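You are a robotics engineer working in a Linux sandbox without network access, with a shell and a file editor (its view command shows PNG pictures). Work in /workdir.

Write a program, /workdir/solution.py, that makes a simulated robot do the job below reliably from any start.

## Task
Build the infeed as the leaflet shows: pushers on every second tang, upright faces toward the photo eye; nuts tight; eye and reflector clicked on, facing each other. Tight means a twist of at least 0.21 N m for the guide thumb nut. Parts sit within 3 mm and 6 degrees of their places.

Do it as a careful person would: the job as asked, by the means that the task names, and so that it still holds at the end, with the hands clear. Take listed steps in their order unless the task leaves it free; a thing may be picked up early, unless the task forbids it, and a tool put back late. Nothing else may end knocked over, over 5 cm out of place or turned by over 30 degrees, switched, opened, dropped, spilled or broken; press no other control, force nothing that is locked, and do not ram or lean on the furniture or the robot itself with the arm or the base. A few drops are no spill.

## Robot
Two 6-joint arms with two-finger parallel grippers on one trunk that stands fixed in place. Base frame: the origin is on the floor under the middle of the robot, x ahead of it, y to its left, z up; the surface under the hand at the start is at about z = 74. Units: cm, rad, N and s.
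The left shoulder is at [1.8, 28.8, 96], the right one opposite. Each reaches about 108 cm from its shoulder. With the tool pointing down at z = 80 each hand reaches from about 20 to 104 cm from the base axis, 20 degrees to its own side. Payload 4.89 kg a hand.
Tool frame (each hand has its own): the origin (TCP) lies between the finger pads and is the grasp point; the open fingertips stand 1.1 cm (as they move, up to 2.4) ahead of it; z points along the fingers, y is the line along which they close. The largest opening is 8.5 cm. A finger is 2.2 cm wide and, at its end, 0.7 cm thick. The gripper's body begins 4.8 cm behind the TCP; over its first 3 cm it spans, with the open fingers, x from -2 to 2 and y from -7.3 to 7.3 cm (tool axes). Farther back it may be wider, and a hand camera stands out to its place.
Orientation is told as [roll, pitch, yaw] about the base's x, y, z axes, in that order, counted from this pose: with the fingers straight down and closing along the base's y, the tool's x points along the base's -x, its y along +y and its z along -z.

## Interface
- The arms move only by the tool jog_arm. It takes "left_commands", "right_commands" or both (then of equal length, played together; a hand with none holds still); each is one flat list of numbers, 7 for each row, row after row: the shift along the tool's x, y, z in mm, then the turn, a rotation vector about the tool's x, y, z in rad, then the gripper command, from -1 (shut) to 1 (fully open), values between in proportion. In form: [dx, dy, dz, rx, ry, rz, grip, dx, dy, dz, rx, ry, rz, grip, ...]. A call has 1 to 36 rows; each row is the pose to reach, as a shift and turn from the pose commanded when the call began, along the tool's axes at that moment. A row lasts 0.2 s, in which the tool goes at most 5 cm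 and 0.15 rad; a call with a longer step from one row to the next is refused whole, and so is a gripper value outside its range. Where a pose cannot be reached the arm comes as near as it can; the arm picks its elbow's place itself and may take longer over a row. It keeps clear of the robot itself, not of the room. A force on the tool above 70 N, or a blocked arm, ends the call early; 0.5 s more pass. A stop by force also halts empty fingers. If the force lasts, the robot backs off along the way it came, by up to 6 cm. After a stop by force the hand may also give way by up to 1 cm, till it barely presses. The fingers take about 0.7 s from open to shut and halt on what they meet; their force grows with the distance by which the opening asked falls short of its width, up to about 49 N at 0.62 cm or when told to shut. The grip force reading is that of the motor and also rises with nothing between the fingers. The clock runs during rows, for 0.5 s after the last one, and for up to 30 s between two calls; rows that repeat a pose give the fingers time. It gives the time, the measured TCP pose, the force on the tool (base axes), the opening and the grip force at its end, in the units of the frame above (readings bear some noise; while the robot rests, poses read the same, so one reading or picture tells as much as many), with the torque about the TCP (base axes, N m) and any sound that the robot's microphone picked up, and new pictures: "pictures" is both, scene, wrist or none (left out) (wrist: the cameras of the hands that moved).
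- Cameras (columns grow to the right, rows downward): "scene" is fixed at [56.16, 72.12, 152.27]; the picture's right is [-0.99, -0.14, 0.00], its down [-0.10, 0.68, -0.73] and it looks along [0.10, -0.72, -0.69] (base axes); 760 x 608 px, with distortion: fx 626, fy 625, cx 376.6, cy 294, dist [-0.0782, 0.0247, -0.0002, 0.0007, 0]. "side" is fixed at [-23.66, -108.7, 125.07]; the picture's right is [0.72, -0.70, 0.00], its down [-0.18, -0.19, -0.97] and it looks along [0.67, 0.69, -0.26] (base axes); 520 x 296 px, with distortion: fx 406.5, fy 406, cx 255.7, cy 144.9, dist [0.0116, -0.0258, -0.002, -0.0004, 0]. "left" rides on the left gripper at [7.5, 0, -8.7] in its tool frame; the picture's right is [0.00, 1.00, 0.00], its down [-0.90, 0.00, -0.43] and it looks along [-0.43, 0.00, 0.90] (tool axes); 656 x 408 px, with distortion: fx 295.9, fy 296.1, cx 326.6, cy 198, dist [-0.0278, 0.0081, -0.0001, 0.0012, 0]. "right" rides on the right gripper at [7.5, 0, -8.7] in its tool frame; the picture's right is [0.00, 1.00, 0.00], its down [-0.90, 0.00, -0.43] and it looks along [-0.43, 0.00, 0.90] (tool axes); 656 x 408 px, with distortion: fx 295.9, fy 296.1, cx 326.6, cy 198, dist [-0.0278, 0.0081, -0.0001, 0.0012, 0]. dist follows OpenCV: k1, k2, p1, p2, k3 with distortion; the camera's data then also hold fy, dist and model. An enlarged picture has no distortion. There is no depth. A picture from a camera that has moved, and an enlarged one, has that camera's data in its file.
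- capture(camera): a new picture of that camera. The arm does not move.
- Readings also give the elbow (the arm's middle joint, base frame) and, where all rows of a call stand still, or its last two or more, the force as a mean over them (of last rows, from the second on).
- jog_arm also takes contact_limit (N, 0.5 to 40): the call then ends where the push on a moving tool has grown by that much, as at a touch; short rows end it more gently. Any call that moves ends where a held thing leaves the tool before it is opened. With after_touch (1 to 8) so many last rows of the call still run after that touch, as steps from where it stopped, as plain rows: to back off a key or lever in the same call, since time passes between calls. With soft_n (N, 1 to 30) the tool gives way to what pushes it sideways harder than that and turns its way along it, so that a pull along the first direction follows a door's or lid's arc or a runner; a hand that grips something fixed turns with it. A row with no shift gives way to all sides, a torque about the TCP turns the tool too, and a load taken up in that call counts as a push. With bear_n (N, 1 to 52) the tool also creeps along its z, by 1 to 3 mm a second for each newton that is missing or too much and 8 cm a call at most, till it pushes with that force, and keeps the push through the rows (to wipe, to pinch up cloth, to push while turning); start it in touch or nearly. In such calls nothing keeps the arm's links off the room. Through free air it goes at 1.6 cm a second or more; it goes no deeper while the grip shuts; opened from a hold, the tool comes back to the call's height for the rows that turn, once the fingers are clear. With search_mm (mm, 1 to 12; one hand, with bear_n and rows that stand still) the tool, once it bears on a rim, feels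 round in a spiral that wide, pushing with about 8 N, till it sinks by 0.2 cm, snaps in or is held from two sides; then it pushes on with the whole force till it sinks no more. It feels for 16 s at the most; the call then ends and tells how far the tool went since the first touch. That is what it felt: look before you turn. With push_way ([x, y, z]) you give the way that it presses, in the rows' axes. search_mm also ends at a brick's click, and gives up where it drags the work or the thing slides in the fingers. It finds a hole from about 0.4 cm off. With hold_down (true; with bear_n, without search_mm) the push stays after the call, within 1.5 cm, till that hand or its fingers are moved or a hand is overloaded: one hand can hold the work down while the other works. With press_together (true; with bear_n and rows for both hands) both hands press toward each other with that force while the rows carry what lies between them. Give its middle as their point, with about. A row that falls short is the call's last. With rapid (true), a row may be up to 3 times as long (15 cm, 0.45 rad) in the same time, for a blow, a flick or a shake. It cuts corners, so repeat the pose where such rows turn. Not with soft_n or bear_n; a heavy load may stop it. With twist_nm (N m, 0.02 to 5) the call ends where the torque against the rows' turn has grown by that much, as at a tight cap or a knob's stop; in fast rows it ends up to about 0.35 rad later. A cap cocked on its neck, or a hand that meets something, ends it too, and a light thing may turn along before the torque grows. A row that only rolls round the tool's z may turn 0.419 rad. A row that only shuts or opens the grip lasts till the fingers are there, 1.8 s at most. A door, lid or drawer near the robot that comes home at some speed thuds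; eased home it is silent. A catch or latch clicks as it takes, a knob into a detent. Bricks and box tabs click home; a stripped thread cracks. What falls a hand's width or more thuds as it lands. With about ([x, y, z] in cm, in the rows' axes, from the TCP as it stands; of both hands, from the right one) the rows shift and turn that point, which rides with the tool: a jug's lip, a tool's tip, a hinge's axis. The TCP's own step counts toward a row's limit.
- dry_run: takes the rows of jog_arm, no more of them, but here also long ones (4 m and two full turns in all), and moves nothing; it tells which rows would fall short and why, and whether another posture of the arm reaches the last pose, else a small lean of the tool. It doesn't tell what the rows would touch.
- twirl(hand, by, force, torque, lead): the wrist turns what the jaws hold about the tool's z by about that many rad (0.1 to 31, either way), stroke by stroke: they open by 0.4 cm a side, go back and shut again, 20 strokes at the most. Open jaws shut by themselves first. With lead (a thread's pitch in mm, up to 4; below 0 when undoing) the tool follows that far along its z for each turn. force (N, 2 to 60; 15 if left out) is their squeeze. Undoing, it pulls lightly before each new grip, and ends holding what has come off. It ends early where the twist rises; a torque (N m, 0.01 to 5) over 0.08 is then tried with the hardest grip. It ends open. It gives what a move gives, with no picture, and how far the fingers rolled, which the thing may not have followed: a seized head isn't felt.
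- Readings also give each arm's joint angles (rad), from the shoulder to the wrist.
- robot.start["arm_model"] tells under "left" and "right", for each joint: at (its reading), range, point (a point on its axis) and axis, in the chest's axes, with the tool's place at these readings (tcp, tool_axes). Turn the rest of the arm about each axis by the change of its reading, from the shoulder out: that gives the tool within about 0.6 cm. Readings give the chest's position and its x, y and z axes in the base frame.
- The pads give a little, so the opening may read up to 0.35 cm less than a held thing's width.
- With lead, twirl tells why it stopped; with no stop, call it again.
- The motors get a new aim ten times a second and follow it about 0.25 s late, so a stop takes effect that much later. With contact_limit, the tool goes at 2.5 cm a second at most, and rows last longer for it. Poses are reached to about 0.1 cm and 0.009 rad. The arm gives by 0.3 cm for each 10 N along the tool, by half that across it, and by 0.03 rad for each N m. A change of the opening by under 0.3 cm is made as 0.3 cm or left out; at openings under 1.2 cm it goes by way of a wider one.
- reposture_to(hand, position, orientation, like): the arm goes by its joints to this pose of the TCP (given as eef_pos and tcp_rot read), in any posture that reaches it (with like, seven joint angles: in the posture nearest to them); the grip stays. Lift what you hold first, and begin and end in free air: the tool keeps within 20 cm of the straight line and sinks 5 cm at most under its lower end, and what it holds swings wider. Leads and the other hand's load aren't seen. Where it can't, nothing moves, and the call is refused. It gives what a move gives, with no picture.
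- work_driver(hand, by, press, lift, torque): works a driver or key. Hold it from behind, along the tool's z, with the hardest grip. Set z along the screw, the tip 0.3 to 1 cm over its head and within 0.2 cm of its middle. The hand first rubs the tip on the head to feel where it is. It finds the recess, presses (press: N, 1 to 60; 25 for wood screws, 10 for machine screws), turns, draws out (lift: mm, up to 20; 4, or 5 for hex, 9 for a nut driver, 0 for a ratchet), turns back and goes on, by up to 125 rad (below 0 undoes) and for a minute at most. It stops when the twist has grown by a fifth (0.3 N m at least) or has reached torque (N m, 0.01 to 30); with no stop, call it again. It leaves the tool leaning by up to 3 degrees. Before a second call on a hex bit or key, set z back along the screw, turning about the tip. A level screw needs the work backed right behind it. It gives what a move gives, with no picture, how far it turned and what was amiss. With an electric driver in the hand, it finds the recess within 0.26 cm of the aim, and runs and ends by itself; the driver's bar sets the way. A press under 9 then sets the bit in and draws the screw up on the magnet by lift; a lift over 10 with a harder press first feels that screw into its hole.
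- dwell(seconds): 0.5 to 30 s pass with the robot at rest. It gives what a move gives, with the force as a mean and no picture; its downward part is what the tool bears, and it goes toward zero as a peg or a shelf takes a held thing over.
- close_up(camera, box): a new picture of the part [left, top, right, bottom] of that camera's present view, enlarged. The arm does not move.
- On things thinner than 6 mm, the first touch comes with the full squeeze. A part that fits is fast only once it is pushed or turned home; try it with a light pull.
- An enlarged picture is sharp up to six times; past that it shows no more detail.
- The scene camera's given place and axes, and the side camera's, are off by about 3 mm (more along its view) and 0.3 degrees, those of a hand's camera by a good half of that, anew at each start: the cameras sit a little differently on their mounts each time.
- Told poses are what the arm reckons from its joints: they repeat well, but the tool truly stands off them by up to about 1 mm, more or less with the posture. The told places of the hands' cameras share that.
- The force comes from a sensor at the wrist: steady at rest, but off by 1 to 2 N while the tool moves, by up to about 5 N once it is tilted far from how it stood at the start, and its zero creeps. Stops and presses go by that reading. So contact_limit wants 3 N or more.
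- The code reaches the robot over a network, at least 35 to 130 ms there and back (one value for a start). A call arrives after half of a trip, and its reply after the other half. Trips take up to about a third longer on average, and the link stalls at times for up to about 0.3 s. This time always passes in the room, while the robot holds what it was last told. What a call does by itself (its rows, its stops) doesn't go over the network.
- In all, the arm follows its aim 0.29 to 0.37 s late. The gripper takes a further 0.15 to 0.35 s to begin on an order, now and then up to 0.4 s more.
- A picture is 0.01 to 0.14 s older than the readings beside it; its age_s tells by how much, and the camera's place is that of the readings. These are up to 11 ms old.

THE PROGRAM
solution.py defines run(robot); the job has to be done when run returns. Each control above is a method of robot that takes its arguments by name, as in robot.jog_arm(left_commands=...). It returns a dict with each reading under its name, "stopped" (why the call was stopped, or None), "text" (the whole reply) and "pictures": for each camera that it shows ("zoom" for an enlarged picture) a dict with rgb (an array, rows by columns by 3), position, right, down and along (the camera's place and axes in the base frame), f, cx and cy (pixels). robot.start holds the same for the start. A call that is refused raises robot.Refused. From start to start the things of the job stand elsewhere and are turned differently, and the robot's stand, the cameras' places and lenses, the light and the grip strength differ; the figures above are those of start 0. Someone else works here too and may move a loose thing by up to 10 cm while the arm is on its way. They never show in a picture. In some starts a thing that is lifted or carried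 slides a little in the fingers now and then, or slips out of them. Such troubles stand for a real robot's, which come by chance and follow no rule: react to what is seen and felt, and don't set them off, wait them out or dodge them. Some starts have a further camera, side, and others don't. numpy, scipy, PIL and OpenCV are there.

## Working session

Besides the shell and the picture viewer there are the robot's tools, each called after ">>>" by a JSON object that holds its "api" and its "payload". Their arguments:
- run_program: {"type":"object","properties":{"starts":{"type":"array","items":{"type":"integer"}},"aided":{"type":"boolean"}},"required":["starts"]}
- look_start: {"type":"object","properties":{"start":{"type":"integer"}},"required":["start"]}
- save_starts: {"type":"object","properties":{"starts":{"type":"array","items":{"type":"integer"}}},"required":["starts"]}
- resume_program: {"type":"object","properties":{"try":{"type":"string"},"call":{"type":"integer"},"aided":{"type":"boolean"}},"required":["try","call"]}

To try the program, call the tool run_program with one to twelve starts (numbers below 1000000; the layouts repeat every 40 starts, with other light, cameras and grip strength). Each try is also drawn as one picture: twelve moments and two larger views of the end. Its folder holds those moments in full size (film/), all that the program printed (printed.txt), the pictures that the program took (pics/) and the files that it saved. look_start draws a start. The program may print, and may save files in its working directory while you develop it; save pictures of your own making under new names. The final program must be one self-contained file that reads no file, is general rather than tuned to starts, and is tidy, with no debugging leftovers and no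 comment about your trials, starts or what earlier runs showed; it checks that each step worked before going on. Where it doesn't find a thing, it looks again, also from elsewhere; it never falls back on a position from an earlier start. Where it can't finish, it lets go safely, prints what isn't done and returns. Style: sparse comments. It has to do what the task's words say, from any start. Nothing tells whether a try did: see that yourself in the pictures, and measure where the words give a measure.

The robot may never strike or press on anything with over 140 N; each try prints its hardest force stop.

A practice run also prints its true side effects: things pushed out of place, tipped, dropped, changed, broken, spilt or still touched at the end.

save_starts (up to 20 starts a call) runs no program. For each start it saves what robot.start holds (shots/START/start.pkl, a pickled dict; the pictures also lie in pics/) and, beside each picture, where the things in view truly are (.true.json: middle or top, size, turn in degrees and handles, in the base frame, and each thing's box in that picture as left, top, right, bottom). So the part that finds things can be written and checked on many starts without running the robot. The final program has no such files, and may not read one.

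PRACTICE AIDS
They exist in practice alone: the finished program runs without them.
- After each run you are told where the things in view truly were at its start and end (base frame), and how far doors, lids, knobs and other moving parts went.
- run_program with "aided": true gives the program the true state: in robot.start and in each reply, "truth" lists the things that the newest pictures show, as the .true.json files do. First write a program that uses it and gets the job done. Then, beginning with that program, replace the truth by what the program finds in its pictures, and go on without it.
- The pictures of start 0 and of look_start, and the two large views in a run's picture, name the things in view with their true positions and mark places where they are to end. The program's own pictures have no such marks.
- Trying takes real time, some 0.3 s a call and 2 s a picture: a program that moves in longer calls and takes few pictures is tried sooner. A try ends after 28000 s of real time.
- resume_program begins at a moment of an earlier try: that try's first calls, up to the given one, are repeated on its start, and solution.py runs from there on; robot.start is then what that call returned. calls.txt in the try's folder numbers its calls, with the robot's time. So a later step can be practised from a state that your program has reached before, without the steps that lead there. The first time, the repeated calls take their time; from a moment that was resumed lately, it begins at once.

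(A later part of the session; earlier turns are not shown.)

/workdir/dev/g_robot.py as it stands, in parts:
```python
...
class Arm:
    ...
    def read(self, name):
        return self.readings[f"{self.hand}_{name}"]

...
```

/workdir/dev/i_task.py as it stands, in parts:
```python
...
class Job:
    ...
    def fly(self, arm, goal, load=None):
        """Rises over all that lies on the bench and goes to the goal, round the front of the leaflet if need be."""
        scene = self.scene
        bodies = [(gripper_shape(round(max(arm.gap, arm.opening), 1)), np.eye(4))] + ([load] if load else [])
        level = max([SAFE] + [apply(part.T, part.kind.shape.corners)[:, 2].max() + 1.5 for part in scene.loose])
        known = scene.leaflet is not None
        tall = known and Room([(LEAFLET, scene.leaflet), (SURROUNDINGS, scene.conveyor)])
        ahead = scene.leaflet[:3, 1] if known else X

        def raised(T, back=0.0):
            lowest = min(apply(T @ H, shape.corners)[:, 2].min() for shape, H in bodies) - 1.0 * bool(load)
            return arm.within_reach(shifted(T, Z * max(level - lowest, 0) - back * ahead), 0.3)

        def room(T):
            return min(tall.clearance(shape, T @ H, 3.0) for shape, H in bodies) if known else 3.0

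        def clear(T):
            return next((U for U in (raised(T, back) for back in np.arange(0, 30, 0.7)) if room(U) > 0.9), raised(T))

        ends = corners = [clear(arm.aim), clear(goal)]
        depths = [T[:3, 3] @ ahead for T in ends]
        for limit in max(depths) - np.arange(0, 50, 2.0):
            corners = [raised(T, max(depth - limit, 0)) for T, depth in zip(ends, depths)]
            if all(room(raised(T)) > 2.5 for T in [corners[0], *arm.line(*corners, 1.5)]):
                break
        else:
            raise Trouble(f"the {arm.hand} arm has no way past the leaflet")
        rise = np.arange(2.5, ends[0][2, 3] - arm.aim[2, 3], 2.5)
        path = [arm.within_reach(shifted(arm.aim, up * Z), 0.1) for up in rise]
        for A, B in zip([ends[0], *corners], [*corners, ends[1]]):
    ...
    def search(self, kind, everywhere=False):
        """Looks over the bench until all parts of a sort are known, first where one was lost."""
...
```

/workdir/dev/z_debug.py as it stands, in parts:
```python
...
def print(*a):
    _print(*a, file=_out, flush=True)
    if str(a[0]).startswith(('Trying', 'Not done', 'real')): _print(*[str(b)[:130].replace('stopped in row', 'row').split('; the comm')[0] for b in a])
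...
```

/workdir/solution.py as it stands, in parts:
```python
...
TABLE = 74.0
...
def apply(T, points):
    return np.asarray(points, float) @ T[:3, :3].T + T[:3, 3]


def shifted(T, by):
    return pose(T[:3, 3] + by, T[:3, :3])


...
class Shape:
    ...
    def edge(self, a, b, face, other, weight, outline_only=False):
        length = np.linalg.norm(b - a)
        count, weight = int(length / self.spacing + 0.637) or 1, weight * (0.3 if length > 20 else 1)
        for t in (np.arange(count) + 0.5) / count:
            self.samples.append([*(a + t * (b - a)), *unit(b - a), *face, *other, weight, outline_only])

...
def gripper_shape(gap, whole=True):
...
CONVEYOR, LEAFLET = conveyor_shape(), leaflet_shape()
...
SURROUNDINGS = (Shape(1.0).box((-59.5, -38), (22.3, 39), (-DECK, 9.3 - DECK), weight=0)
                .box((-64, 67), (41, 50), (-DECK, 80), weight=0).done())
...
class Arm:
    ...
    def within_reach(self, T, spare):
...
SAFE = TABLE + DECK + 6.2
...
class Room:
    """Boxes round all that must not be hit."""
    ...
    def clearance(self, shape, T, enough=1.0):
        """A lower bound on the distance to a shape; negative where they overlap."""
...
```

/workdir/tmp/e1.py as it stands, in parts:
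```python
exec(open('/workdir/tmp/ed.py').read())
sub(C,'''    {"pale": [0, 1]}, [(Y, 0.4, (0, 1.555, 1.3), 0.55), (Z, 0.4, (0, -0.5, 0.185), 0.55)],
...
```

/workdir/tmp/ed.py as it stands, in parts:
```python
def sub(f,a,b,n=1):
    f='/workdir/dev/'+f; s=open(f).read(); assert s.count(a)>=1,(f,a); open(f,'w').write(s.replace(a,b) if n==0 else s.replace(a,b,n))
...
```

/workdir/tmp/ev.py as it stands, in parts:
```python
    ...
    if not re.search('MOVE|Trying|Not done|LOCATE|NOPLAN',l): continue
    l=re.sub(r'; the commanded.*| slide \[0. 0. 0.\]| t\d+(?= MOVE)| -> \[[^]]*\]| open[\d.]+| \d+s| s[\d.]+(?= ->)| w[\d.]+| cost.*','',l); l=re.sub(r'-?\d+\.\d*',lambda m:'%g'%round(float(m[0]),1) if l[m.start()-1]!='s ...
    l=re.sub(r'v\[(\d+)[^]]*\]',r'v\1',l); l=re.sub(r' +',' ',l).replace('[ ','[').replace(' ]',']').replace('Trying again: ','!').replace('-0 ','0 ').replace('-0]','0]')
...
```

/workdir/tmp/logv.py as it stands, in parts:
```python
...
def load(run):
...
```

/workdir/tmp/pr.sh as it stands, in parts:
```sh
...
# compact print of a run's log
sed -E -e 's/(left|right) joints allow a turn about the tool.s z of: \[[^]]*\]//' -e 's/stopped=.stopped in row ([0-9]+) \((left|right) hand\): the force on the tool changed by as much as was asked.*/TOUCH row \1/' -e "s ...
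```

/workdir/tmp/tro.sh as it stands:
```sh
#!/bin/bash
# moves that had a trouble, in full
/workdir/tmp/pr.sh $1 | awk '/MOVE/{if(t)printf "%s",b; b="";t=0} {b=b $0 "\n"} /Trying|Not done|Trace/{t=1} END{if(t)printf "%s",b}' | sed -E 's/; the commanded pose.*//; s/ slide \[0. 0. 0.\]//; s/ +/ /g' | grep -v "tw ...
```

```bash
cd /workdir && awk '$2>1130 && $2<1232' runs/030_start103/calls.txt | tr '\n' ';'; echo; python - <<'E'
import json,glob,os
for f in sorted(glob.glob('runs/030_start103/pics/*.json')):
    n=int(os.path.basename(f).split('_')[0])
    if 335<=n<=400:
        j=json.load(open(f)); print(os.path.basename(f), [round(x,1) for x in j['position']], [round(x,2) for x in j['along']])
E
```

```text
310 1133.5 s twirl;311 1134.4 s jog_arm;312 1175.5 s twirl;313 1177.3 s jog_arm;314 1178.7 s jog_arm;315 1181.0 s jog_arm;316 1181.1 s capture;317 1181.2 s close_up;318 1188.1 s jog_arm;319 1191.3 s jog_arm;320 1191.3 s capture;321 1191.4 s close_up;322 1194.4 s jog_arm;323 1198.1 s jog_arm;324 1198.2 s close_up;325 1199.7 s jog_arm;326 1201.9 s jog_arm;327 1208.1 s jog_arm;328 1209.5 s jog_arm;329 1210.8 s jog_arm;330 1212.3 s jog_arm;331 1213.7 s jog_arm;332 1217.2 s jog_arm;333 1217.3 s capture;334 1222.6 s jog_arm;335 1223.9 s jog_arm;336 1223.9 s capture;337 1229.3 s jog_arm;338 1230.6 s jog_arm;339 1230.7 s capture;
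335_zoom.json [84.4, -3.5, 100.6] [-0.21, 0.37, -0.9]
338_right.json [79.5, -33.5, 95.8] [0.15, 0.26, -0.95]
339_zoom.json [79.5, -33.5, 95.8] [0.15, 0.26, -0.95]
343_zoom.json [79.0, -34.5, 88.1] [0.15, 0.26, -0.95]
348_zoom.json [90.3, 8.3, 99.7] [-0.15, -0.26, -0.95]
350_zoom.json [90.3, 8.3, 95.9] [-0.15, -0.26, -0.95]
351_right.json [90.3, 8.3, 95.9] [-0.15, -0.26, -0.95]
364_right.json [90.0, 7.4, 101.5] [-0.15, -0.26, -0.95]
365_zoom.json [90.0, 7.4, 101.5] [-0.15, -0.26, -0.95]
368_right.json [67.5, -24.0, 97.7] [0.13, -0.31, -0.94]
369_zoom.json [67.5, -24.0, 97.7] [0.13, -0.31, -0.94]
373_zoom.json [70.8, -31.9, 88.1] [0.13, -0.31, -0.94]
382_right.json [71.0, -7.4, 101.7] [0.0, -0.43, -0.9]
385_right.json [79.2, -22.3, 101.7] [0.0, 0.43, -0.9]
388_right.json [63.0, -7.3, 101.7] [0.0, -0.43, -0.9]
391_right.json [69.1, -23.8, 101.8] [-0.0, 0.43, -0.9]
394_right.json [68.9, 9.2, 101.7] [0.0, -0.43, -0.9]
397_right.json [69.2, -43.9, 101.7] [-0.0, 0.43, -0.9]
```

```bash
cd /workdir && cat tmp/pr.sh; cat dev/z_debug.py | head -90; for r in $(ls runs | grep -E '^0(1[5-9]|2)'); do [ -f runs/$r/log.txt ] && tmp/pr.sh $r | awk -v r=$r '/MOVE/{m=$0} /left the tool/ && /jog_arm/{print r, "|", m; print "     ", $0; f=1} /LOCATE/ && f && /down/ {print "     ", $0; f=0}' | sed -E 's/; the commanded.*//; s/ +/ /g; s/slide \[[^]]*\]//; s/the held thing left the tool//; s/stopped=.stopped in//' | cut -c1-170; done > tmp/drops.txt; wc -l tmp/drops.txt
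```

```text
#!/bin/bash
# compact print of a run's log
sed -E -e 's/(left|right) joints allow a turn about the tool.s z of: \[[^]]*\]//' -e 's/stopped=.stopped in row ([0-9]+) \((left|right) hand\): the force on the tool changed by as much as was asked.*/TOUCH row \1/' -e "s/'push_way': \[[^]]*\]//" -e 's/([0-9]\.[0-9]{2})[0-9]{4,}/\1/g' /workdir/runs/$1/log.txt


# ================= dev-only hooks
import pickle, time, os, sys
cv2.setNumThreads(1)
np.set_printoptions(precision=2, suppress=True, linewidth=200)
_out = open('log.txt', 'w'); _print = print; _pk = open('log.pkl', 'wb')
def print(*a):
    _print(*a, file=_out, flush=True)
    if str(a[0]).startswith(('Trying', 'Not done', 'real')): _print(*[str(b)[:130].replace('stopped in row', 'row').split('; the comm')[0] for b in a])
LOG = {"views": 0, "n": 0}
def dump(*a): pickle.dump(a, _pk); _pk.flush()
def _name(s): return next((k.name for k in KIT if k.shape is s), 'conveyor' if s is CONVEYOR else 'leaflet')
_view = Arm.view
def view(self, *a, **k):
    v = _view(self, *a, **k); LOG['n'] += 1; v.id = LOG['views']; LOG['views'] += 1; v.gap = round(min(self.gap, OPEN), 1); v.hand = self.hand
    d = dict(v.__dict__); d['rgb'] = cv2.imencode('.png', d['rgb'].astype(np.uint8))[1]; d['blockers'] = [(v.gap, T) for _, T in v.blockers]
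    dump('view', d); return v
Arm.view = view
_call = Arm.call
def call(self, control, aim=None, **k):
    r = _call(self, control, aim, **k); LOG['n'] += 1
    extra = [l for l in r['text'].split('\n') if not l.startswith(('left_', 'right_', 'time_s', 'chest')) and l.strip() and 'joints allow' not in l]
    opts = {a: b for a, b in k.items() if not a.endswith('commands')}
    if r['stopped'] or control != 'jog_arm' or 'bear_n' in k or extra:
        print(f"   #{LOG['n']} {control} {opts} tcp {self.tool[:3, 3]} F {np.array(self.read('force'))} gap {self.gap} stopped={r['stopped']!r} {' | '.join(extra)[:420]}")
    return r
Arm.call = call
_grip = Arm.grip
def grip(self, o):
    _grip(self, o); print(f"   #{LOG['n']} grip {o:.1f} -> gap {self.gap} {self.read('finger_force')} F {np.array(self.read('force'))}")
Arm.grip = grip
_fit = fit
def fit(views, shape, T, freedom, others=(), frame=None):
    r = _fit(views, shape, T, freedom, others, frame)
    who = sys._getframe(1).f_code.co_name
    if who in ('settle', '<genexpr>'): who = sys._getframe(2).f_code.co_name
    if who not in ('observe', 'review', 'locate', 'reconsider', '<listcomp>', 'calibrate') and not who.startswith('find_'):
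        F = pose(apply(T, shape.middle)) if frame is None else frame
        D = inv(F) @ r[0] @ inv(T) @ F
        print(f"     fit {who} {_name(shape)} v{[v.id for v in views]} d{D[:3, 3]} r{np.degrees(rotvec(D)).round(1)} s{r[1]:.2f} n{r[2]}")
        dump('fit', (who, _name(shape), [v.id for v in views], T, r[0], r[1], frame, [(_name(s), U) for s, U in others]))
    return r
def _scene(s):
    P = lambda ps: [(p.kind.name, p.T, p.score) for p in ps]
    return dict(conveyor=s.conveyor, leaflet=s.leaflet, bench=s.bench, loose=P(s.loose), built=P(s.built))
def _state(job):
    return dict(_scene(job.scene), corr=[a.correction for a in job.arms], mount=[a.mount for a in job.arms], aim=[a.aim for a in job.arms], opening=[a.opening for a in job.arms], busy=[a in job.busy for a in job.arms])
_locate = Scene.locate
def locate(self, views, kind, pixels):
    before = list(self.loose); st = _scene(self); t = time.process_time()
    _locate(self, views, kind, pixels)
    new = [p for p in self.loose if p not in before]
    dump('locate', ([v.id for v in views], kind.name, pixels, st, [p.T for p in new]))
    print(f"   #{LOG['n']} LOCATE {kind.name} v{[v.id for v in views]} {time.process_time() - t:.0f}s", *[f"{p.middle} down {-p.T[2, :3]} s{p.score:.2f}" for p in new])
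Scene.locate = locate
_search = Job.search
def search(self, kind, *a):
    dump('state', LOG['n'], _state(self)); print(f"   #{LOG['n']} SEARCH {kind.name} from view {LOG['views']}"); _search(self, kind, *a)
Job.search = search
_next = Job.next_move
def next_move(self, kind):
    dump('state', LOG['n'], _state(self)); t = time.process_time(); m = _next(self, kind)
    if not m: print(f"#{LOG['n']} NOPLAN {kind.name} {time.process_time() - t:.0f}s", *[f"{p.middle} down {-p.T[2, :3]}" for p in self.scene.loose if p.kind is kind])
    return m
Job.next_move = next_move
_carry = Job.carry_out
def carry_out(self, m):
    lean = lambda T: int(round(np.degrees(np.arccos(min(-T[2, 2], 1)))))
    print(f"#{LOG['n']} t{time.time() - LOG['t0']:.0f} MOVE {m.part.kind.name} {m.arm.hand} {m.part.middle} s{m.part.score:.2f} -> {m.place.T[:3, 3]} {'final' if m.place.final else 'staging'} w{m.width} open{m.opening:.1f} lean {lean(m.pick.tools[m.index])},{lean(m.place.tools[m.index])} slide {m.slide} cost {m.cost:.1f}")
    return _carry(self, m)
Job.carry_out = carry_out
_run = run
def run(robot):
    LOG['t0'] = time.time()
    try:
        _run(robot)
        robot.capture(camera='scene')
    finally:
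        import resource
        print('real time', round(time.time() - LOG['t0']), 'cpu', round(time.process_time()), 'MB', resource.getrusage(0).ru_maxrss // 1024)
_recover = Job.recover
def recover(self, move):
    print(f"   #{LOG['n']} RECOVER tcp {move.arm.tool[:3, 3]} conveyor {self.scene.conveyor[:3, 3]}")
    return _recover(self, move)
Job.recover = recover
87 tmp/drops.txt
```

```bash
cd /workdir && cat tmp/drops.txt
```

```text
015_start50 | #321 t783 MOVE thumb nut right [67.94 -1.34 75.6 ] s1.01 -> [87.44 -6.84 79.96] final w2.8 open4.4 lean 0,0  cost 0.0
 #330 jog_arm {} tcp [82.64 -5.54 90.12] F [-0.3 -0.9 -0.2] gap 0.0  row 8 (right hand): 
 #341 LOCATE thumb nut v[128, 129, 130, 131] 6s [73.96 -4.27 75.5 ] down [ 0.01 -0. 1. ] s0.96
015_start57 | #74 t120 MOVE pusher left [75.75 24.42 76.28] s1.11 -> [79. 2.81 78.18] final w1.6 open2.6 lean 0,0  cost 0.3
 #83 jog_arm {} tcp [75.9 23.69 89.53] F [ 0. 0.1 -0.5] gap 0.0  row 5 (left hand): 
 #94 LOCATE pusher v[38, 39, 40, 41] 2s [80.54 25.65 74.79] down [-0. -1. -0.] s1.11
015_start57 | #179 t286 MOVE wear strip left [73.42 48.69 74.59] s1.16 -> [75.49 6.62 78.4 ] final w4.8 open6.4 lean 0,0  cost 0.0
 #188 jog_arm {} tcp [75.04 15.21 87.98] F [-0.1 0.1 0.2] gap 0.0  row 13 (left hand): 
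 #199 LOCATE wear strip v[74, 75, 76, 77] 10s [63.07 17.86 74.59] down [-0. -0. -1.] s0.98
016_start54 | #135 t251 MOVE pusher right [60.99 -3.35 75.08] s1.17 -> [60.99 -3.35 74. ] staging w1.6 open3.2 lean 37,52  cost 7.0
 #145 jog_arm {} tcp [59.81 -3.45 88.59] F [ 1.4 0.6 -0.2] gap 0.0  row 5 (right hand): 
 #156 LOCATE pusher v[57, 58, 59, 60] 2s [49.76 -1.79 74.79] down [ 0. 1. -0.] s1.01
016_start54 | #169 t312 MOVE pusher right [60.99 -3.35 76.28] s1.15 -> [ 74. -14.77 78.18] final w1.6 open3.2 lean 0,0  cost 0.0
 #178 jog_arm {} tcp [68.42 -9.9 89.62] F [-0.2 0.5 0.3] gap 0.0  row 9 (right hand): 
 #189 LOCATE pusher v[67, 68, 69, 70] 1s [ 53.51 -14.55 74.79] down [ 0. -1. -0.] s1.05
016_start54 | #243 t447 MOVE wear strip left [63.94 38.12 74.59] s0.89 -> [77.49 -3.34 78.4 ] final w4.8 open6.4 lean 0,0  cost 0.0
 #250 jog_arm {'contact_limit': 15} tcp [64.4 38.53 78.83] F [ 0.1 -0.7 -0.5] gap 3.41  row 5 (left hand): 
 #261 LOCATE wear strip v[90, 91, 92, 93] 8s [64.4 38.5 74.59] down [-0. -0. -1.] s0.97
016_start54 | #352 t668 MOVE side guide right [ 69.11 -28.24 75.03] s1.04 -> [61.1 20.44 74. ] staging w0.4 open2.0 lean 0,0  cost 4.7
 #359 jog_arm {'contact_limit': 15} tcp [ 64.98 -26.96 80.17] F [-0.4 -0.4 -0.7] gap 0.0  row 5 (right hand): 
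 #370 LOCATE side guide v[127, 128, 129, 130] 8s [ 69. -28.22 75.03] down [-0. -0. -1.] s0.98
018_start63 | #63 t118 MOVE pusher left [86.34 54.75 76.28] s1.10 -> [83.99 0.2 78.18] final w1.6 open3.2 lean 0,0  cost 0.0
 #73 jog_arm {} tcp [85.21 29.37 89.66] F [0.3 0.3 0.5] gap 0.0  row 11 (left hand): 
 #85 LOCATE pusher v[35, 36, 37, 38] 2s [86.51 38.51 74.79] down [-0. -1. -0.] s1.05
018_start63 | #240 t413 MOVE side guide left [84.6 -9.4 75.03] s0.99 -> [87.5 11.63 79.59] final w0.4 open1.4 lean 8,8  cost 2.7
 #250 jog_arm {} tcp [ 83.26 -10.73 87.84] F [1. 1. 0.1] gap 0.0  row 4 (left hand): 
 #263 LOCATE side guide v[97, 98, 99, 100] 2s [84.66 -9.14 75.03] down [-0. -0. -1.] s1.08
019_start47 | #133 t218 MOVE wear strip left [76.14 19.75 74.59] s1.06 -> [62.99 22.68 74. ] staging w4.8 open5.8 lean 0,0  cost 5.8
 #141 jog_arm {} tcp [69.08 18.53 88.06] F [ 0.3 0.2 -0.2] gap 0.92  row 5 (left hand): 
 #152 LOCATE wear strip v[60, 61, 62, 63] 3s [75.42 21.19 74.59] down [-0. -0. -1.] s1.01
019_start47 | #511 t1379 MOVE reflector right [ 65.91 -25.36 75.8 ] s1.03 -> [ 64.16 -25.32 75.23] staging w2.4 open4.0 lean 52,38  cost 10.6
 #521 jog_arm {} tcp [ 64.97 -26.68 89.01] F [-0.9 0.7 -0.5] gap 0.0  row 8 (right hand): 
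 #533 LOCATE reflector v[179, 180, 181, 182] 2s [ 83.08 -26.13 75.06] down [ 1. 0. -0.] s1.10
019_start60 | #173 t301 MOVE side guide right [88.49 -0.61 75.03] s0.86 -> [70.53 16.76 79.59] final w0.4 open2.0 lean 0,0  cost 0.4
 #182 jog_arm {} tcp [84.65 1.71 88.84] F [ 0.8 -0.3 0.1] gap 0.0  row 8 (right hand): 
 #193 LOCATE side guide v[73, 74, 75, 76] 10s [88.92 -0.94 75.58] down [ 0. -0.45 -0.89] s0.80
020_start60 | #74 t116 MOVE pusher left [84.19 47.1 76.28] s1.15 -> [74.04 5.34 78.18] final w1.6 open3.2 lean 0,0  cost 0.0
 #83 jog_arm {} tcp [82.27 38.8 89.56] F [0.7 0.8 0.2] gap 0.0  row 7 (left hand): 
 #94 LOCATE pusher v[37, 38, 39, 40] 2s [99.81 49.95 75.08] down [ 1. -0. -0.] s1.04
020_start62 | #319 t947 MOVE reflector right [ 78.31 -37.34 75.06] s1.01 -> [ 60.84 -24.34 74. ] staging w2.4 open4.0 lean 37,52  cost 7.2
 #329 jog_arm {'contact_limit': 6} tcp [ 62.65 -24.37 83.27] F [ 0.4 -2. 0.6] gap 0.0  row 7 (right hand): 
 #340 LOCATE reflector v[120, 121, 122, 123] 2s [ 61.16 -24.44 75.8 ] down [-0. -0. -1.] s1.04
024_start73 | #47 t73 MOVE pusher right [61.39 -7.31 76.28] s1.03 -> [84.01 -7.07 78.18] final w1.6 open3.2 lean 0,0  cost 0.0
 #57 jog_arm {} tcp [61.4 -7.29 88.42] F [ 0.4 0.9 -1.2] gap 0.0  row 4 (right hand): 
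 #68 LOCATE pusher v[27, 28, 29, 30] 2s [ 60.49 -11.29 75.08] down [ 1. 0. -0.] s1.12
024_start73 | #334 t1010 MOVE photo eye right [ 63.3 -36.9 75.18] s0.97 -> [68.2 -6.27 74. ] staging w3.6 open5.2 lean 45,45  cost 8.0
 #343 jog_arm {} tcp [ 64.14 -26.32 89.35] F [-0.7 0.5 -0.6] gap 0.0  row 13 (right hand): 
 #354 LOCATE photo eye v[125, 126, 127, 128] 2s [ 75.41 -33.59 75.18] down [-0. -1. -0.] s1.03
024_start74 | #112 t175 MOVE wear strip left [66. 45.2 74.59] s1.11 -> [77.55 11.69 78.4 ] final w4.8 open6.4 lean 0,0  cost 0.0
 #120 jog_arm {} tcp [67.33 41.14 87.87] F [-0.4 0.6 0.7] gap 0.0  row 6 (left hand): 
 #131 LOCATE wear strip v[52, 53, 54, 55] 3s [65.98 45.03 74.59] down [-0. -0. -1.] s1.03
024_start74 | #148 t229 MOVE wear strip left [70.58 31.03 74.59] s1.02 -> [70.55 11.69 78.4 ] final w4.8 open5.4 lean 0,0  cost 1.2
 #156 jog_arm {} tcp [70.47 31.14 87.55] F [-0.6 0.6 0.6] gap 3.29  row 4 (left hand): 
 #167 LOCATE wear strip v[64, 65, 66, 67] 9s [70.49 30.46 74.59] down [-0. -0. -1.] s1.00
025_start79 | #52 t84 MOVE pusher left [55.62 2.65 76.28] s1.07 -> [74.02 20.46 78.18] final w1.6 open3.2 lean 0,0  cost 0.0
 #61 jog_arm {} tcp [74.03 20.49 89.52] F [-0.6 -0.4 0.3] gap 0.0  row 17 (left hand): 
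 #72 LOCATE pusher v[29, 30, 31, 32] 5s [74.01 20.48 80.52] down [ 0. -0.01 -1. ] s1.07
025_start80 | #73 t113 MOVE pusher right [58.45 -9. 76.28] s1.13 -> [74.02 -7.08 78.18] final w1.6 open3.2 lean 0,0  cost 0.0
 #83 jog_arm {} tcp [58.92 -8.94 89.61] F [-0.7 0.1 -0.3] gap 0.0  row 5 (right hand): 
 #94 LOCATE pusher v[37, 38, 39, 40] 2s [58.64 -8.89 76.28] down [-0. -0. -1.] s1.07
025_start80 | #354 t982 MOVE reflector right [ 77.5 -41.19 75.06] s1.05 -> [ 58.08 -27.49 74. ] staging w2.4 open4.0 lean 37,52  cost 7.7
 #365 jog_arm {'contact_limit': 6} tcp [ 58.1 -25.59 87.23] F [-1.6 0.9 -1.6] gap 0.0  row 3 (right hand): 
 #376 LOCATE reflector v[134, 135, 136, 137] 1s [ 57.1 -18.66 75.06] down [-1. -0. -0.] s1.11
026_start86 | #112 t168 MOVE wear strip left [68.96 58.9 74.59] s1.09 -> [77.48 16.73 78.4 ] final w4.8 open6.4 lean 0,0  cost 0.0
 #121 jog_arm {} tcp [77.39 16.57 87.94] F [-0.4 0.4 -0.8] gap 2.44  row 16 (left hand): 
 #132 LOCATE wear strip v[52, 53, 54, 55] 10s [75.44 18.5 80.85] down [-0. -1. -0.] s0.97
026_start87 | #124 t228 MOVE pusher left [91.52 -4.03 76.28] s1.05 -> [79.07 13.14 78.18] final w1.6 open3.2 lean 18,18  cost 2.8
 #134 jog_arm {} tcp [85.29 4.19 89.66] F [-0.2 0. -0.3] gap 0.0  row 12 (left hand): 
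 #145 LOCATE pusher v[59, 60, 61, 62] 2s [90.56 -6.08 74.79] down [-0. 1. -0.] s1.03
026_start93 | #259 t747 MOVE thumb nut left [58.92 13.46 75.6 ] s1.04 -> [77.54 15.21 79.96] final w2.8 open4.4 lean 0,0  cost 0.0
 #269 jog_arm {} tcp [60.88 13.73 90.05] F [-0.5 0.2 -0.1] gap 0.0  row 5 (left hand): 
 #295 LOCATE thumb nut v[108, 109, 110, 111] 5s [65.24 19.92 75.79] down [ 0.2 -0. 0.98] s0.82
026_start93 | #413 t1143 MOVE reflector left [ 61.03 -20.29 75.06] s1.19 -> [ 61.03 -20.46 74. ] staging w2.4 open4.0 lean 37,52  cost 7.0
 #423 jog_arm {} tcp [ 60.49 -19.2 89.97] F [-0.3 -1.1 -1.9] gap 0.0  row 18 (left hand): 
 #435 LOCATE reflector v[146, 147, 148, 149] 2s [ 68.79 -30.95 75.19] down [-0. -1. -0.] s1.14
026_start94 | #335 t979 MOVE photo eye right [ 93.07 -28.79 75.18] s1.09 -> [ 61.97 -28.8 75.18] staging w3.6 open5.2 lean 0,0  cost 8.7
 #345 jog_arm {} tcp [ 92.63 -28.38 87.26] F [ 0.6 -0.3 -0.9] gap 0.92  row 4 (right hand): 
 #357 LOCATE photo eye v[128, 129, 130, 131] 5s [ 95.34 -28.21 75.55] down [-0.94 -0. -0.34] s0.99
026_start95 | #264 t413 MOVE thumb nut right [56.8 5.41 75.6 ] s1.10 -> [ 77.5 -11.86 79.96] final w2.8 open4.4 lean 0,0  cost 0.0
 #273 jog_arm {} tcp [56.78 5.37 89.68] F [ 0.4 -0.6 0.7] gap 0.0  row 4 (right hand): 
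 #377 LOCATE thumb nut v[143, 144, 145, 146] 5s [66.38 1.55 75.2 ] down [ 0.96 -0. -0.27] s0.94
029_start90 | #258 t634 MOVE thumb nut right [98.89 -7.08 75.6 ] s1.07 -> [68.01 -1.34 74. ] staging w2.8 open4.4 lean 24,24  cost 5.0
 #270 jog_arm {'contact_limit': 4} tcp [67.26 -1.75 79.45] F [-0.2 -0.7 1.6] gap 0.0  row 1 (right hand): 
 #287 LOCATE thumb nut v[101, 105, 106, 107] 2s [67.45 2.9 75.2 ] down [ 0.96 -0. -0.27] s1.00
029_start92 | #189 t252 MOVE wear strip left [80.3 34.46 74.59] s1.10 -> [80.52 11.74 78.4 ] final w4.8 open6.4 lean 0,0  cost 0.0
 #199 jog_arm {'contact_limit': 8} tcp [80.37 11.83 84.17] F [ 0.2 -0.1 0.8] gap 3.47  row 5 (left hand): 
 #211 LOCATE wear strip v[91, 92, 93, 94] 10s [79.79 11.78 80.64] down [ 0.1 0.1 -0.99] s1.02
```

```bash
cd /workdir && cat > tmp/dropdir.py <<'E'
import re,pickle,glob,numpy as np
np.set_printoptions(precision=2,suppress=True)
L=open('tmp/drops.txt').read().split('\n')
for i in range(0,len(L)-2,3):
    run=L[i].split()[0]; kind=re.search(r'MOVE (.*?) (left|right)',L[i])
    n=int(re.search(r'#(\d+)',L[i+1])[1]); tcp=np.array(re.search(r'tcp \[(.*?)\]',L[i+1])[1].split(),float)
    at=np.array(re.search(r's \[(.*?)\] down',L[i+2])[1].split(),float)
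    f=open(f'runs/{run}/log.pkl','rb'); st=None
    while True:
        try: r=pickle.load(f)
        except Exception: break
        if r[0]=='state' and r[1]>n: st=r[2]; break
    T=st['aim'][kind[2]=='right']
    print(run,kind[1].ljust(11),'z %.1f'%tcp[2],'tool z',T[:3,2],'tool y',T[:3,1],'moved',(at-tcp)[:2],'%.1f'%np.linalg.norm((at-tcp)[:2]))
E
python tmp/dropdir.py | grep -v "strip\|guide"
```

```text
015_start50 thumb nut   z 90.1 tool z [ 0. -0. -1.] tool y [ 0.93 -0.38  0.  ] moved [-8.68  1.27] 8.8
015_start57 pusher      z 89.5 tool z [ 0.  0. -1.] tool y [0.53 0.85 0.  ] moved [4.64 1.96] 5.0
016_start54 pusher      z 88.6 tool z [ 0.6   0.03 -0.8 ] tool y [0.05 1.   0.07] moved [-10.05   1.66] 10.2
016_start54 pusher      z 89.6 tool z [-0.  0. -1.] tool y [-0.9   0.44  0.  ] moved [-14.91  -4.65] 15.6
018_start63 pusher      z 89.7 tool z [ 0. -0. -1.] tool y [-0.96 -0.28  0.  ] moved [1.3  9.14] 9.2
019_start47 reflector   z 89.0 tool z [ 0.43  0.6  -0.68] tool y [ 0.9  -0.3   0.31] moved [18.11  0.55] 18.1
020_start60 pusher      z 89.6 tool z [-0.  0. -1.] tool y [-0.  1.  0.] moved [17.54 11.15] 20.8
020_start62 reflector   z 83.3 tool z [-0.8 -0.  -0.6] tool y [ 0.  1. -0.] moved [-1.49 -0.07] 1.5
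024_start73 pusher      z 88.4 tool z [ 0.  0. -1.] tool y [-0.96  0.27  0.  ] moved [-0.91 -4.  ] 4.1
024_start73 photo eye   z 89.3 tool z [ 0.18 -0.68 -0.72] tool y [-0.75  0.38 -0.54] moved [11.27 -7.27] 13.4
025_start79 pusher      z 89.5 tool z [ 0.  0. -1.] tool y [-1. -0. -0.] moved [-0.02 -0.01] 0.0
025_start80 pusher      z 89.6 tool z [ 0.  0. -1.] tool y [0.41 0.91 0.  ] moved [-0.28  0.05] 0.3
025_start80 reflector   z 87.2 tool z [-0.   -0.79 -0.61] tool y [-1.    0.01 -0.  ] moved [-1.    6.93] 7.0
026_start87 pusher      z 89.7 tool z [ 0.17 -0.13 -0.98] tool y [0.63 0.78 0.  ] moved [  5.27 -10.27] 11.5
026_start93 thumb nut   z 90.0 tool z [-0.  0. -1.] tool y [-0.5  -0.86 -0.  ] moved [4.36 6.19] 7.6
026_start93 reflector   z 90.0 tool z [ 0.22 -0.55 -0.81] tool y [-0.8   0.38 -0.47] moved [  8.3  -11.75] 14.4
026_start94 photo eye   z 87.3 tool z [-0.  0. -1.] tool y [-0.64 -0.77  0.  ] moved [2.71 0.17] 2.7
026_start95 thumb nut   z 89.7 tool z [-0. -0. -1.] tool y [-0.87  0.5   0.  ] moved [ 9.6  -3.82] 10.3
029_start90 thumb nut   z 79.5 tool z [ 0.35  0.2  -0.91] tool y [-0.5   0.86  0.  ] moved [0.19 4.65] 4.7
```

```bash
cd /workdir && tmp/tro.sh 026_start94 400 | head -60; for r in 027_start94 028_start94; do echo == $r; cat runs/$r/printed.txt | head -20 | cut -c1-300; done; tail -40 runs/028_start94/solution.py
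```

```text
#147 t242 MOVE side guide right [ 67.34 -39.3 75.03] s0.99 -> [77.46 -3.29 79.59] final w0.4 open2.0 lean 0,0 cost 0.0
 fit inspect side guide v[62] d[ 0.01 -0.08 0. ] r[ 0. 0. -0.] s0.88 n296
 fit take side guide v[63] d[-0.04 -0.02 0. ] r[0. 0. 0.] s0.75 n155
 #154 grip 0.0 -> gap 0.4 37.6 F [0.7 0. 0.2]
 #155 jog_arm {'contact_limit': 15} tcp [ 66.84 -38.08 78.46] F [ 0.2 -1.1 0.2] gap 0.63 stopped='stopped in row 4 (right hand): the force on the tool passed its limit at 177 N (the readings are from after the stop)
Trying again: the side guide did not come up freely
 #155 RECOVER tcp [ 66.84 -38.08 78.46] conveyor [73.96 -3.29 78.4 ]
 #156 jog_arm {} tcp [ 66.86 -38.18 78.41] F [ 0.3 -0.4 1.6] gap 0.0 stopped=None stops so far: 1, the hardest at 177 N
 #157 jog_arm {} tcp [ 66.86 -38.18 78.42] F [-0.2 -0.1 0.1] gap 0.59 stopped=None stops so far: 1, the hardest at 177 N
 #157 grip 0.6 -> gap 0.59 0.0 F [-0.2 -0.1 0.1]
 #158 jog_arm {} tcp [ 66.82 -38.17 85.87] F [0.1 0.4 0. ] gap 0.59 stopped=None stops so far: 1, the hardest at 177 N
 #158 SEARCH side guide from view 64
 #159 jog_arm {} tcp [ 66.93 -38.22 92.94] F [ 0.5 0.2 -0.2] gap 8.51 stopped=None stops so far: 1, the hardest at 177 N
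 #161 jog_arm {} tcp [ 66.49 -43.74 93.51] F [ 0.4 0.2 -0.1] gap 8.51 stopped=None stops so far: 1, the hardest at 177 N
 #163 jog_arm {} tcp [ 63.06 -40.78 93.55] F [0.7 0.2 0.4] gap 8.51 stopped=None stops so far: 1, the hardest at 177 N
 #165 jog_arm {} tcp [ 66.47 -37.83 93.54] F [0. 0.2 0.4] gap 8.51 stopped=None stops so far: 1, the hardest at 177 N
 #166 LOCATE side guide v[64, 65, 66, 67] 4s [ 67.39 -39.3 75.03] down [-0. -0. -1.] s1.08
#277 t769 MOVE thumb nut left [82.28 5.38 75.6 ] s0.81 -> [ 70.44 -11.78 79.96] final w2.8 open4.4 lean 0,0 cost 0.1
 #278 jog_arm {} tcp [82.31 5.36 86.13] F [-0.9 -0.6 1.3] gap 8.48 stopped=None stops so far: 1, the hardest at 177 N
 fit inspect thumb nut v[104, 105] d[0. 0. 0.] r[0. 0. 0.] s0.60 n316
 #281 jog_arm {} tcp [82.29 5.35 85.47] F [-1.1 -0.1 1.3] gap 4.49 stopped=None stops so far: 1, the hardest at 177 N
 #282 jog_arm {'contact_limit': 8} tcp [82.3 5.34 78.49] F [-1.1 -0.4 0.9] gap 4.49 stopped=None stops so far: 1, the hardest at 177 N
 fit take thumb nut v[106] d[0. 0. 0.] r[0. 0. 0.] s0.00 n0
Trying again: the thumb nut is not between the fingers
 #283 RECOVER tcp [82.3 5.35 78.46] conveyor [73.96 -3.29 78.4 ]
 #284 jog_arm {} tcp [82.31 5.34 78.5 ] F [-1.2 -0.4 0.9] gap 4.49 stopped=None stops so far: 1, the hardest at 177 N
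 #285 jog_arm {} tcp [82.31 5.34 78.5 ] F [-1.1 -0.4 0.9] gap 5.08 stopped=None stops so far: 1, the hardest at 177 N
 #285 grip 5.1 -> gap 5.08 0.1 F [-1.1 -0.4 0.9]
 #286 jog_arm {} tcp [82.3 5.34 85.98] F [-0.9 -0.2 0.2] gap 5.08 stopped=None stops so far: 1, the hardest at 177 N
 #286 SEARCH thumb nut from view 107
 #287 jog_arm {} tcp [82.27 5.35 93. ] F [-1. 0. 0.] gap 8.51 stopped=None stops so far: 1, the hardest at 177 N
#288 t783 MOVE thumb nut left [82.26 5.48 75.6 ] s0.77 -> [ 70.44 -11.78 79.96] final w2.8 open4.4 lean 0,0 cost 1.1
 #289 jog_arm {} tcp [82.25 5.42 86.12] F [-0.5 -0.1 0.8] gap 8.51 stopped=None stops so far: 1, the hardest at 177 N
 fit inspect thumb nut v[108, 109] d[ 0.02 -0.09 0. ] r[0. 0. 0.] s0.57 n314
 #292 jog_arm {} tcp [82.26 5.41 85.42] F [-0.4 -0.4 0.9] gap 4.39 stopped=None stops so far: 1, the hardest at 177 N
 #293 jog_arm {'contact_limit': 8} tcp [82.28 5.4 78.49] F [-0.6 0.1 1.3] gap 4.39 stopped=None stops so far: 1, the hardest at 177 N
 fit take thumb nut v[110] d[0. 0. 0.] r[0. 0. 0.] s0.00 n0
Trying again: the thumb nut is not between the fingers
 #294 RECOVER tcp [82.27 5.4 78.48] conveyor [73.96 -3.29 78.4 ]
 #295 jog_arm {} tcp [82.28 5.4 78.49] F [-0.3 0.3 1.4] gap 4.39 stopped=None stops so far: 1, the hardest at 177 N
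 #296 jog_arm {} tcp [82.28 5.39 78.49] F [-0.4 0. 1.2] gap 5.02 stopped=None stops so far: 1, the hardest at 177 N
 #296 grip 5.0 -> gap 5.02 0.1 F [-0.4 0. 1.2]
 #297 jog_arm {} tcp [82.27 5.37 85.93] F [-0.9 -0.3 0.8] gap 5.02 stopped=None stops so far: 1, the hardest at 177 N
 #297 SEARCH thumb nut from view 111
 #298 jog_arm {} tcp [82.33 5.38 93.04] F [-0.6 0.6 0.5] gap 8.51 stopped=None stops so far: 1, the hardest at 177 N
 #300 jog_arm {} tcp [87.67 6.25 93.05] F [-1.1 0.1 0.4] gap 8.51 stopped=None stops so far: 1, the hardest at 177 N
 #301 jog_arm {} tcp [88.15 6.28 92.97] F [-0.9 -0.2 0.7] gap 8.51 stopped=None stops so far: 1, the hardest at 177 N
#335 t979 MOVE photo eye right [ 93.07 -28.79 75.18] s1.09 -> [ 61.97 -28.8 75.18] staging w3.6 open5.2 lean 0,0 cost 8.7
 #336 jog_arm {} tcp [ 86.55 -27.67 86.11] F [ 0.8 -0.2 -1.2] gap 8.48 stopped=None stops so far: 1, the hardest at 177 N
 #337 jog_arm {} tcp [ 92.55 -28.29 86.12] F [ 0.7 -1.1 -0.2] gap 8.48 stopped=None stops so far: 1, the hardest at 177 N
 fit inspect photo eye v[125, 126] d[ 0.13 -0.11 0. ] r[ 0. -0. 0.2] s0.83 n256
 #340 jog_arm {} tcp [ 92.62 -28.38 83.89] F [ 0.9 -0.6 -0.8] gap 5.15 stopped=None stops so far: 1, the hardest at 177 N
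 #341 jog_arm {'contact_limit': 8} tcp [ 92.61 -28.33 76.85] F [ 0.9 -0.7 -0.4] gap 5.15 stopped=None stops so far: 1, the hardest at 177 N
 fit take photo eye v[127] d[-0.02 0.03 0. ] r[-0. 0. -0.2] s0.78 n157
 #343 jog_arm {} tcp [ 92.61 -28.32 76.86] F [ 1. -0.5 -0.7] gap 3.6 stopped=None stops so far: 1, the hardest at 177 N
 #343 grip 0.0 -> gap 3.6 40.3 F [ 1. -0.5 -0.7]
 #344 jog_arm {'contact_limit': 15} tcp [ 92.68 -28.37 79.9 ] F [ 0.9 -0.8 -1.3] gap 3.6 stopped=None stops so far: 1, the hardest at 177 N
 #345 jog_arm {} tcp [ 92.63 -28.38 87.26] F [ 0.6 -0.3 -0.9] gap 0.92 stopped='stopped in row 4 (right hand): the held thing left the tool
Trying again: the right arm was stopped on its way: stopped in row 4 (right hand): the held thing left the tool
 #345 RECOVER tcp [ 92.63 -28.38 87.26] conveyor [73.96 -3.29 78.4 ]
== 027_start94
real [66.88, -38.13, 77.11] [0.7, 0.0, 0.2] [0.04, 0.1, 0.01] 0.4 37.2 None
real [66.89, -38.14, 80.16] [0.3, -0.8, -0.2] [0.13, 0.04, 0.0] 0.0 32.1 row 5 (right hand): the held thing left the tool
real time 4 cpu 2 MB 103
== 028_start94
real 270.0 [66.88, -38.13, 77.11] [0.7, 0.0, 0.2] [0.04, 0.1, 0.01] 0.4 37.2 None
real 271.1 [66.87, -38.13, 77.47] [0.2, 0.0, -1.8] [0.02, 0.04, 0.01] 0.4 36.9 None
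real 272.2 [66.86, -38.14, 77.8] [-0.1, -0.1, -1.5] [0.03, 0.0, 0.0] 0.4 37.0 None
real 273.2 [66.86, -38.14, 78.19] [0.0, 0.3, -1.6] [-0.01, 0.0, -0.01] 0.4 37.4 None
real 274.3 [66.86, -38.15, 78.53] [0.3, -0.2, -1.8] [0.04, 0.05, 0.0] 0.4 37.1 None
real 275.4 [66.86, -38.14, 78.83] [0.2, 0.0, -1.6] [0.02, 0.04, 0.01] 0.4 37.4 None
real 276.5 [66.85, -38.14, 79.27] [0.3, 0.1, -2.1] [0.0, 0.04, 0.02] 0.4 37.2 None
real 277.6 [66.88, -38.15, 79.61] [0.3, -0.3, -1.6] [0.05, 0.03, 0.0] 0.4 37.1 None
real 278.6 [66.85, -38.14, 79.93] [0.3, 0.0, -1.3] [0.02, 0.06, -0.01] 0.4 37.2 None
real 279.7 [66.87, -38.16, 80.3] [0.1, 0.3, -1.9] [-0.01, 0.02, -0.02] 0.4 37.7 None
real time 11 cpu 2 MB 107
Scene.locate = locate
_search = Job.search
def search(self, kind):
    dump('state', LOG['n'], _state(self)); print(f"   #{LOG['n']} SEARCH {kind.name} from view {LOG['views']}"); _search(self, kind)
Job.search = search
_next = Job.next_move
def next_move(self, kind):
    dump('state', LOG['n'], _state(self)); t = time.process_time(); m = _next(self, kind)
    if not m: print(f"#{LOG['n']} NOPLAN {kind.name} {time.process_time() - t:.0f}s", *[f"{p.middle} down {-p.T[2, :3]}" for p in self.scene.loose if p.kind is kind])
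    return m
Job.next_move = next_move
_carry = Job.carry_out
def carry_out(self, m):
    lean = lambda T: int(round(np.degrees(np.arccos(min(-T[2, 2], 1)))))
    print(f"#{LOG['n']} t{time.time() - LOG['t0']:.0f} MOVE {m.part.kind.name} {m.arm.hand} {m.part.middle} s{m.part.score:.2f} -> {m.place.T[:3, 3]} {'final' if m.place.final else 'staging'} w{m.width} open{m.opening:.1f} lean {lean(m.pick.tools[m.index])},{lean(m.place.tools[m.index])} slide {m.slide} cost {m.cost:.1f}")
    return _carry(self, m)
Job.carry_out = carry_out
_run = run
def run(robot):
    LOG['t0'] = time.time()
    try:
        _run(robot)
        robot.capture(camera='scene')
    finally:
        import resource
        print('real time', round(time.time() - LOG['t0']), 'cpu', round(time.process_time()), 'MB', resource.getrusage(0).ru_maxrss // 1024)
_recover = Job.recover
def recover(self, move):
    print(f"   #{LOG['n']} RECOVER tcp {move.arm.tool[:3, 3]} conveyor {self.scene.conveyor[:3, 3]}")
    return _recover(self, move)
Job.recover = recover
def _run(robot):
    ims = []
    def show(r):
        print('real', r['time_s'], r['right_eef_pos'], r['right_force'], r['right_ft_torque'], r['right_finger_gap'], r['right_finger_force'], r['stopped'])
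        ims.append(cv2.resize(next(iter(robot.close_up(camera='right', box=[200, 120, 460, 400])['pictures'].values()))['rgb'][:, :, ::-1], (260, 280)))
    show(robot.start)
    for k in range(9):
        show(robot.jog_arm(right_commands=[0, 0, -3.5, 0, 0, 0, -1], contact_limit=15))
    cv2.imwrite('steps.png', np.vstack([np.hstack(ims[:5]), np.hstack(ims[5:])]))
```

```bash
cd /workdir && cp solution.py bak/final_030.py && cp -r dev bak/dev_030 && cat tmp/ed.py tmp/mk.sh && python - <<'E'
exec(open('tmp/ed.py').read())
sub(I,'''        """Rises over all that lies on the bench and goes to the goal, round the front of the leaflet if need be."""
        scene = self.scene
        bodies = [(gripper_shape(round(max(arm.gap, arm.opening), 1)), np.eye(4))] + ([load] if load else [])
        level = max([SAFE] + [apply(part.T, part.kind.shape.corners)[:, 2].max() + 1.5 for part in scene.loose])
        known = scene.leaflet is not None
        tall = known and Room([(LEAFLET, scene.leaflet), (SURROUNDINGS, scene.conveyor)])
        ahead = scene.leaflet[:3, 1] if known else X

        def raised(T, back=0.0):
            lowest = min(apply(T @ H, shape.corners)[:, 2].min() for shape, H in bodies) - 1.0 * bool(load)
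            return arm.within_reach(shifted(T, Z * max(level - lowest, 0) - back * ahead), 0.3)

        def room(T):
            return min(tall.clearance(shape, T @ H, 3.0) for shape, H in bodies) if known else 3.0
''','''        """Rises over all that lies on the bench and goes to the goal, round the front of the leaflet if need be.

        Over the open bench a small part is carried low, so that a fall does not send it over the edge.
        """
        scene, known = self.scene, self.scene.leaflet is not None
        bodies = [(gripper_shape(round(max(arm.gap, arm.opening), 1)), np.eye(4))] + ([load] if load else [])
        top = max([TABLE + 3.6] + [apply(part.T, part.kind.shape.corners)[:, 2].max() for part in scene.loose])
        levels = top + 0.6, max(top + 1.5, SAFE)
        fixtures = [(LEAFLET, scene.leaflet), (SURROUNDINGS, scene.conveyor)]
        infeed = [(CONVEYOR, scene.conveyor)] + [part.body for part in scene.built]
        tall, fixed = known and Room(fixtures), known and Room(fixtures + infeed)
        ahead = scene.leaflet[:3, 1] if known else X

        def room(T, things=tall):
            return min(things.clearance(shape, T @ H, 6.0) for shape, H in bodies) if known else 6.0

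        def raised(T, back=0.0):
            lowest = min(apply(T @ H, shape.corners)[:, 2].min() for shape, H in bodies) - 1.0 * bool(load)
            low, high = (arm.within_reach(shifted(T, Z * max(z - lowest, 0) - back * ahead), 0.3) for z in levels)
            return low if load and load[0].radius < 10 and room(low, fixed) > 5 else high
''')
E
tmp/mk.sh; sed -n 25,75p dev/i_task.py
```

```text
def sub(f,a,b,n=1):
    f='/workdir/dev/'+f; s=open(f).read(); assert s.count(a)>=1,(f,a); open(f,'w').write(s.replace(a,b) if n==0 else s.replace(a,b,n))
def between(f,a,b,new):
    f='/workdir/dev/'+f; s=open(f).read(); i=s.index(a); j=s.index(b,i) if b else len(s); open(f,'w').write(s[:i]+new+s[j:])
A,B,C,D,E_,F,G,H,I,ZD='a_geom.py b_shape.py c_parts.py d_kin.py e_fit.py f_scene.py g_robot.py h_plan.py i_task.py z_debug.py'.split()
#!/bin/bash
cd /workdir; cat dev/[a-i]_*.py dev/z_debug.py $1 > solution.py; cd tmp; python -c "exec(open('../solution.py').read())"
        self.fly(arm, goal, load)

    def park(self, arm):
        self.busy.discard(arm)
        self.fly(arm, pose((52, arm.side * 55, 104), tool_turn(0)))

    def fly(self, arm, goal, load=None):
        """Rises over all that lies on the bench and goes to the goal, round the front of the leaflet if need be.

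        Over the open bench a small part is carried low, so that a fall does not send it over the edge.
        """
        scene, known = self.scene, self.scene.leaflet is not None
        bodies = [(gripper_shape(round(max(arm.gap, arm.opening), 1)), np.eye(4))] + ([load] if load else [])
        top = max([TABLE + 3.6] + [apply(part.T, part.kind.shape.corners)[:, 2].max() for part in scene.loose])
        levels = top + 0.6, max(top + 1.5, SAFE)
        fixtures = [(LEAFLET, scene.leaflet), (SURROUNDINGS, scene.conveyor)]
        infeed = [(CONVEYOR, scene.conveyor)] + [part.body for part in scene.built]
        tall, fixed = known and Room(fixtures), known and Room(fixtures + infeed)
        ahead = scene.leaflet[:3, 1] if known else X

        def room(T, things=tall):
            return min(things.clearance(shape, T @ H, 6.0) for shape, H in bodies) if known else 6.0

        def raised(T, back=0.0):
            lowest = min(apply(T @ H, shape.corners)[:, 2].min() for shape, H in bodies) - 1.0 * bool(load)
            low, high = (arm.within_reach(shifted(T, Z * max(z - lowest, 0) - back * ahead), 0.3) for z in levels)
            return low if load and load[0].radius < 10 and room(low, fixed) > 5 else high

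        def clear(T):
            return next((U for U in (raised(T, back) for back in np.arange(0, 30, 0.7)) if room(U) > 0.9), raised(T))

        ends = corners = [clear(arm.aim), clear(goal)]
        depths = [T[:3, 3] @ ahead for T in ends]
        for limit in max(depths) - np.arange(0, 50, 2.0):
            corners = [raised(T, max(depth - limit, 0)) for T, depth in zip(ends, depths)]
            if all(room(raised(T)) > 2.5 for T in [corners[0], *arm.line(*corners, 1.5)]):
                break
        else:
            raise Trouble(f"the {arm.hand} arm has no way past the leaflet")
        rise = np.arange(2.5, ends[0][2, 3] - arm.aim[2, 3], 2.5)
        path = [arm.within_reach(shifted(arm.aim, up * Z), 0.1) for up in rise]
        for A, B in zip([ends[0], *corners], [*corners, ends[1]]):
            if np.abs(A - B).max() > 0.01:
                path += [A, *map(raised, arm.line(A, B, 4.2))]
        stopped = arm.move(*path, ends[1], step=4.8)
        if stopped:
            raise Trouble(f"the {arm.hand} arm was stopped on its way: {stopped}")

    def retreat(self, arm):
        """Draws the open fingers back along their length."""
        arm.move(*(arm.within_reach(backed(arm.aim, by), 0.1) for by in (2.5, 5, 7.5)))
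```

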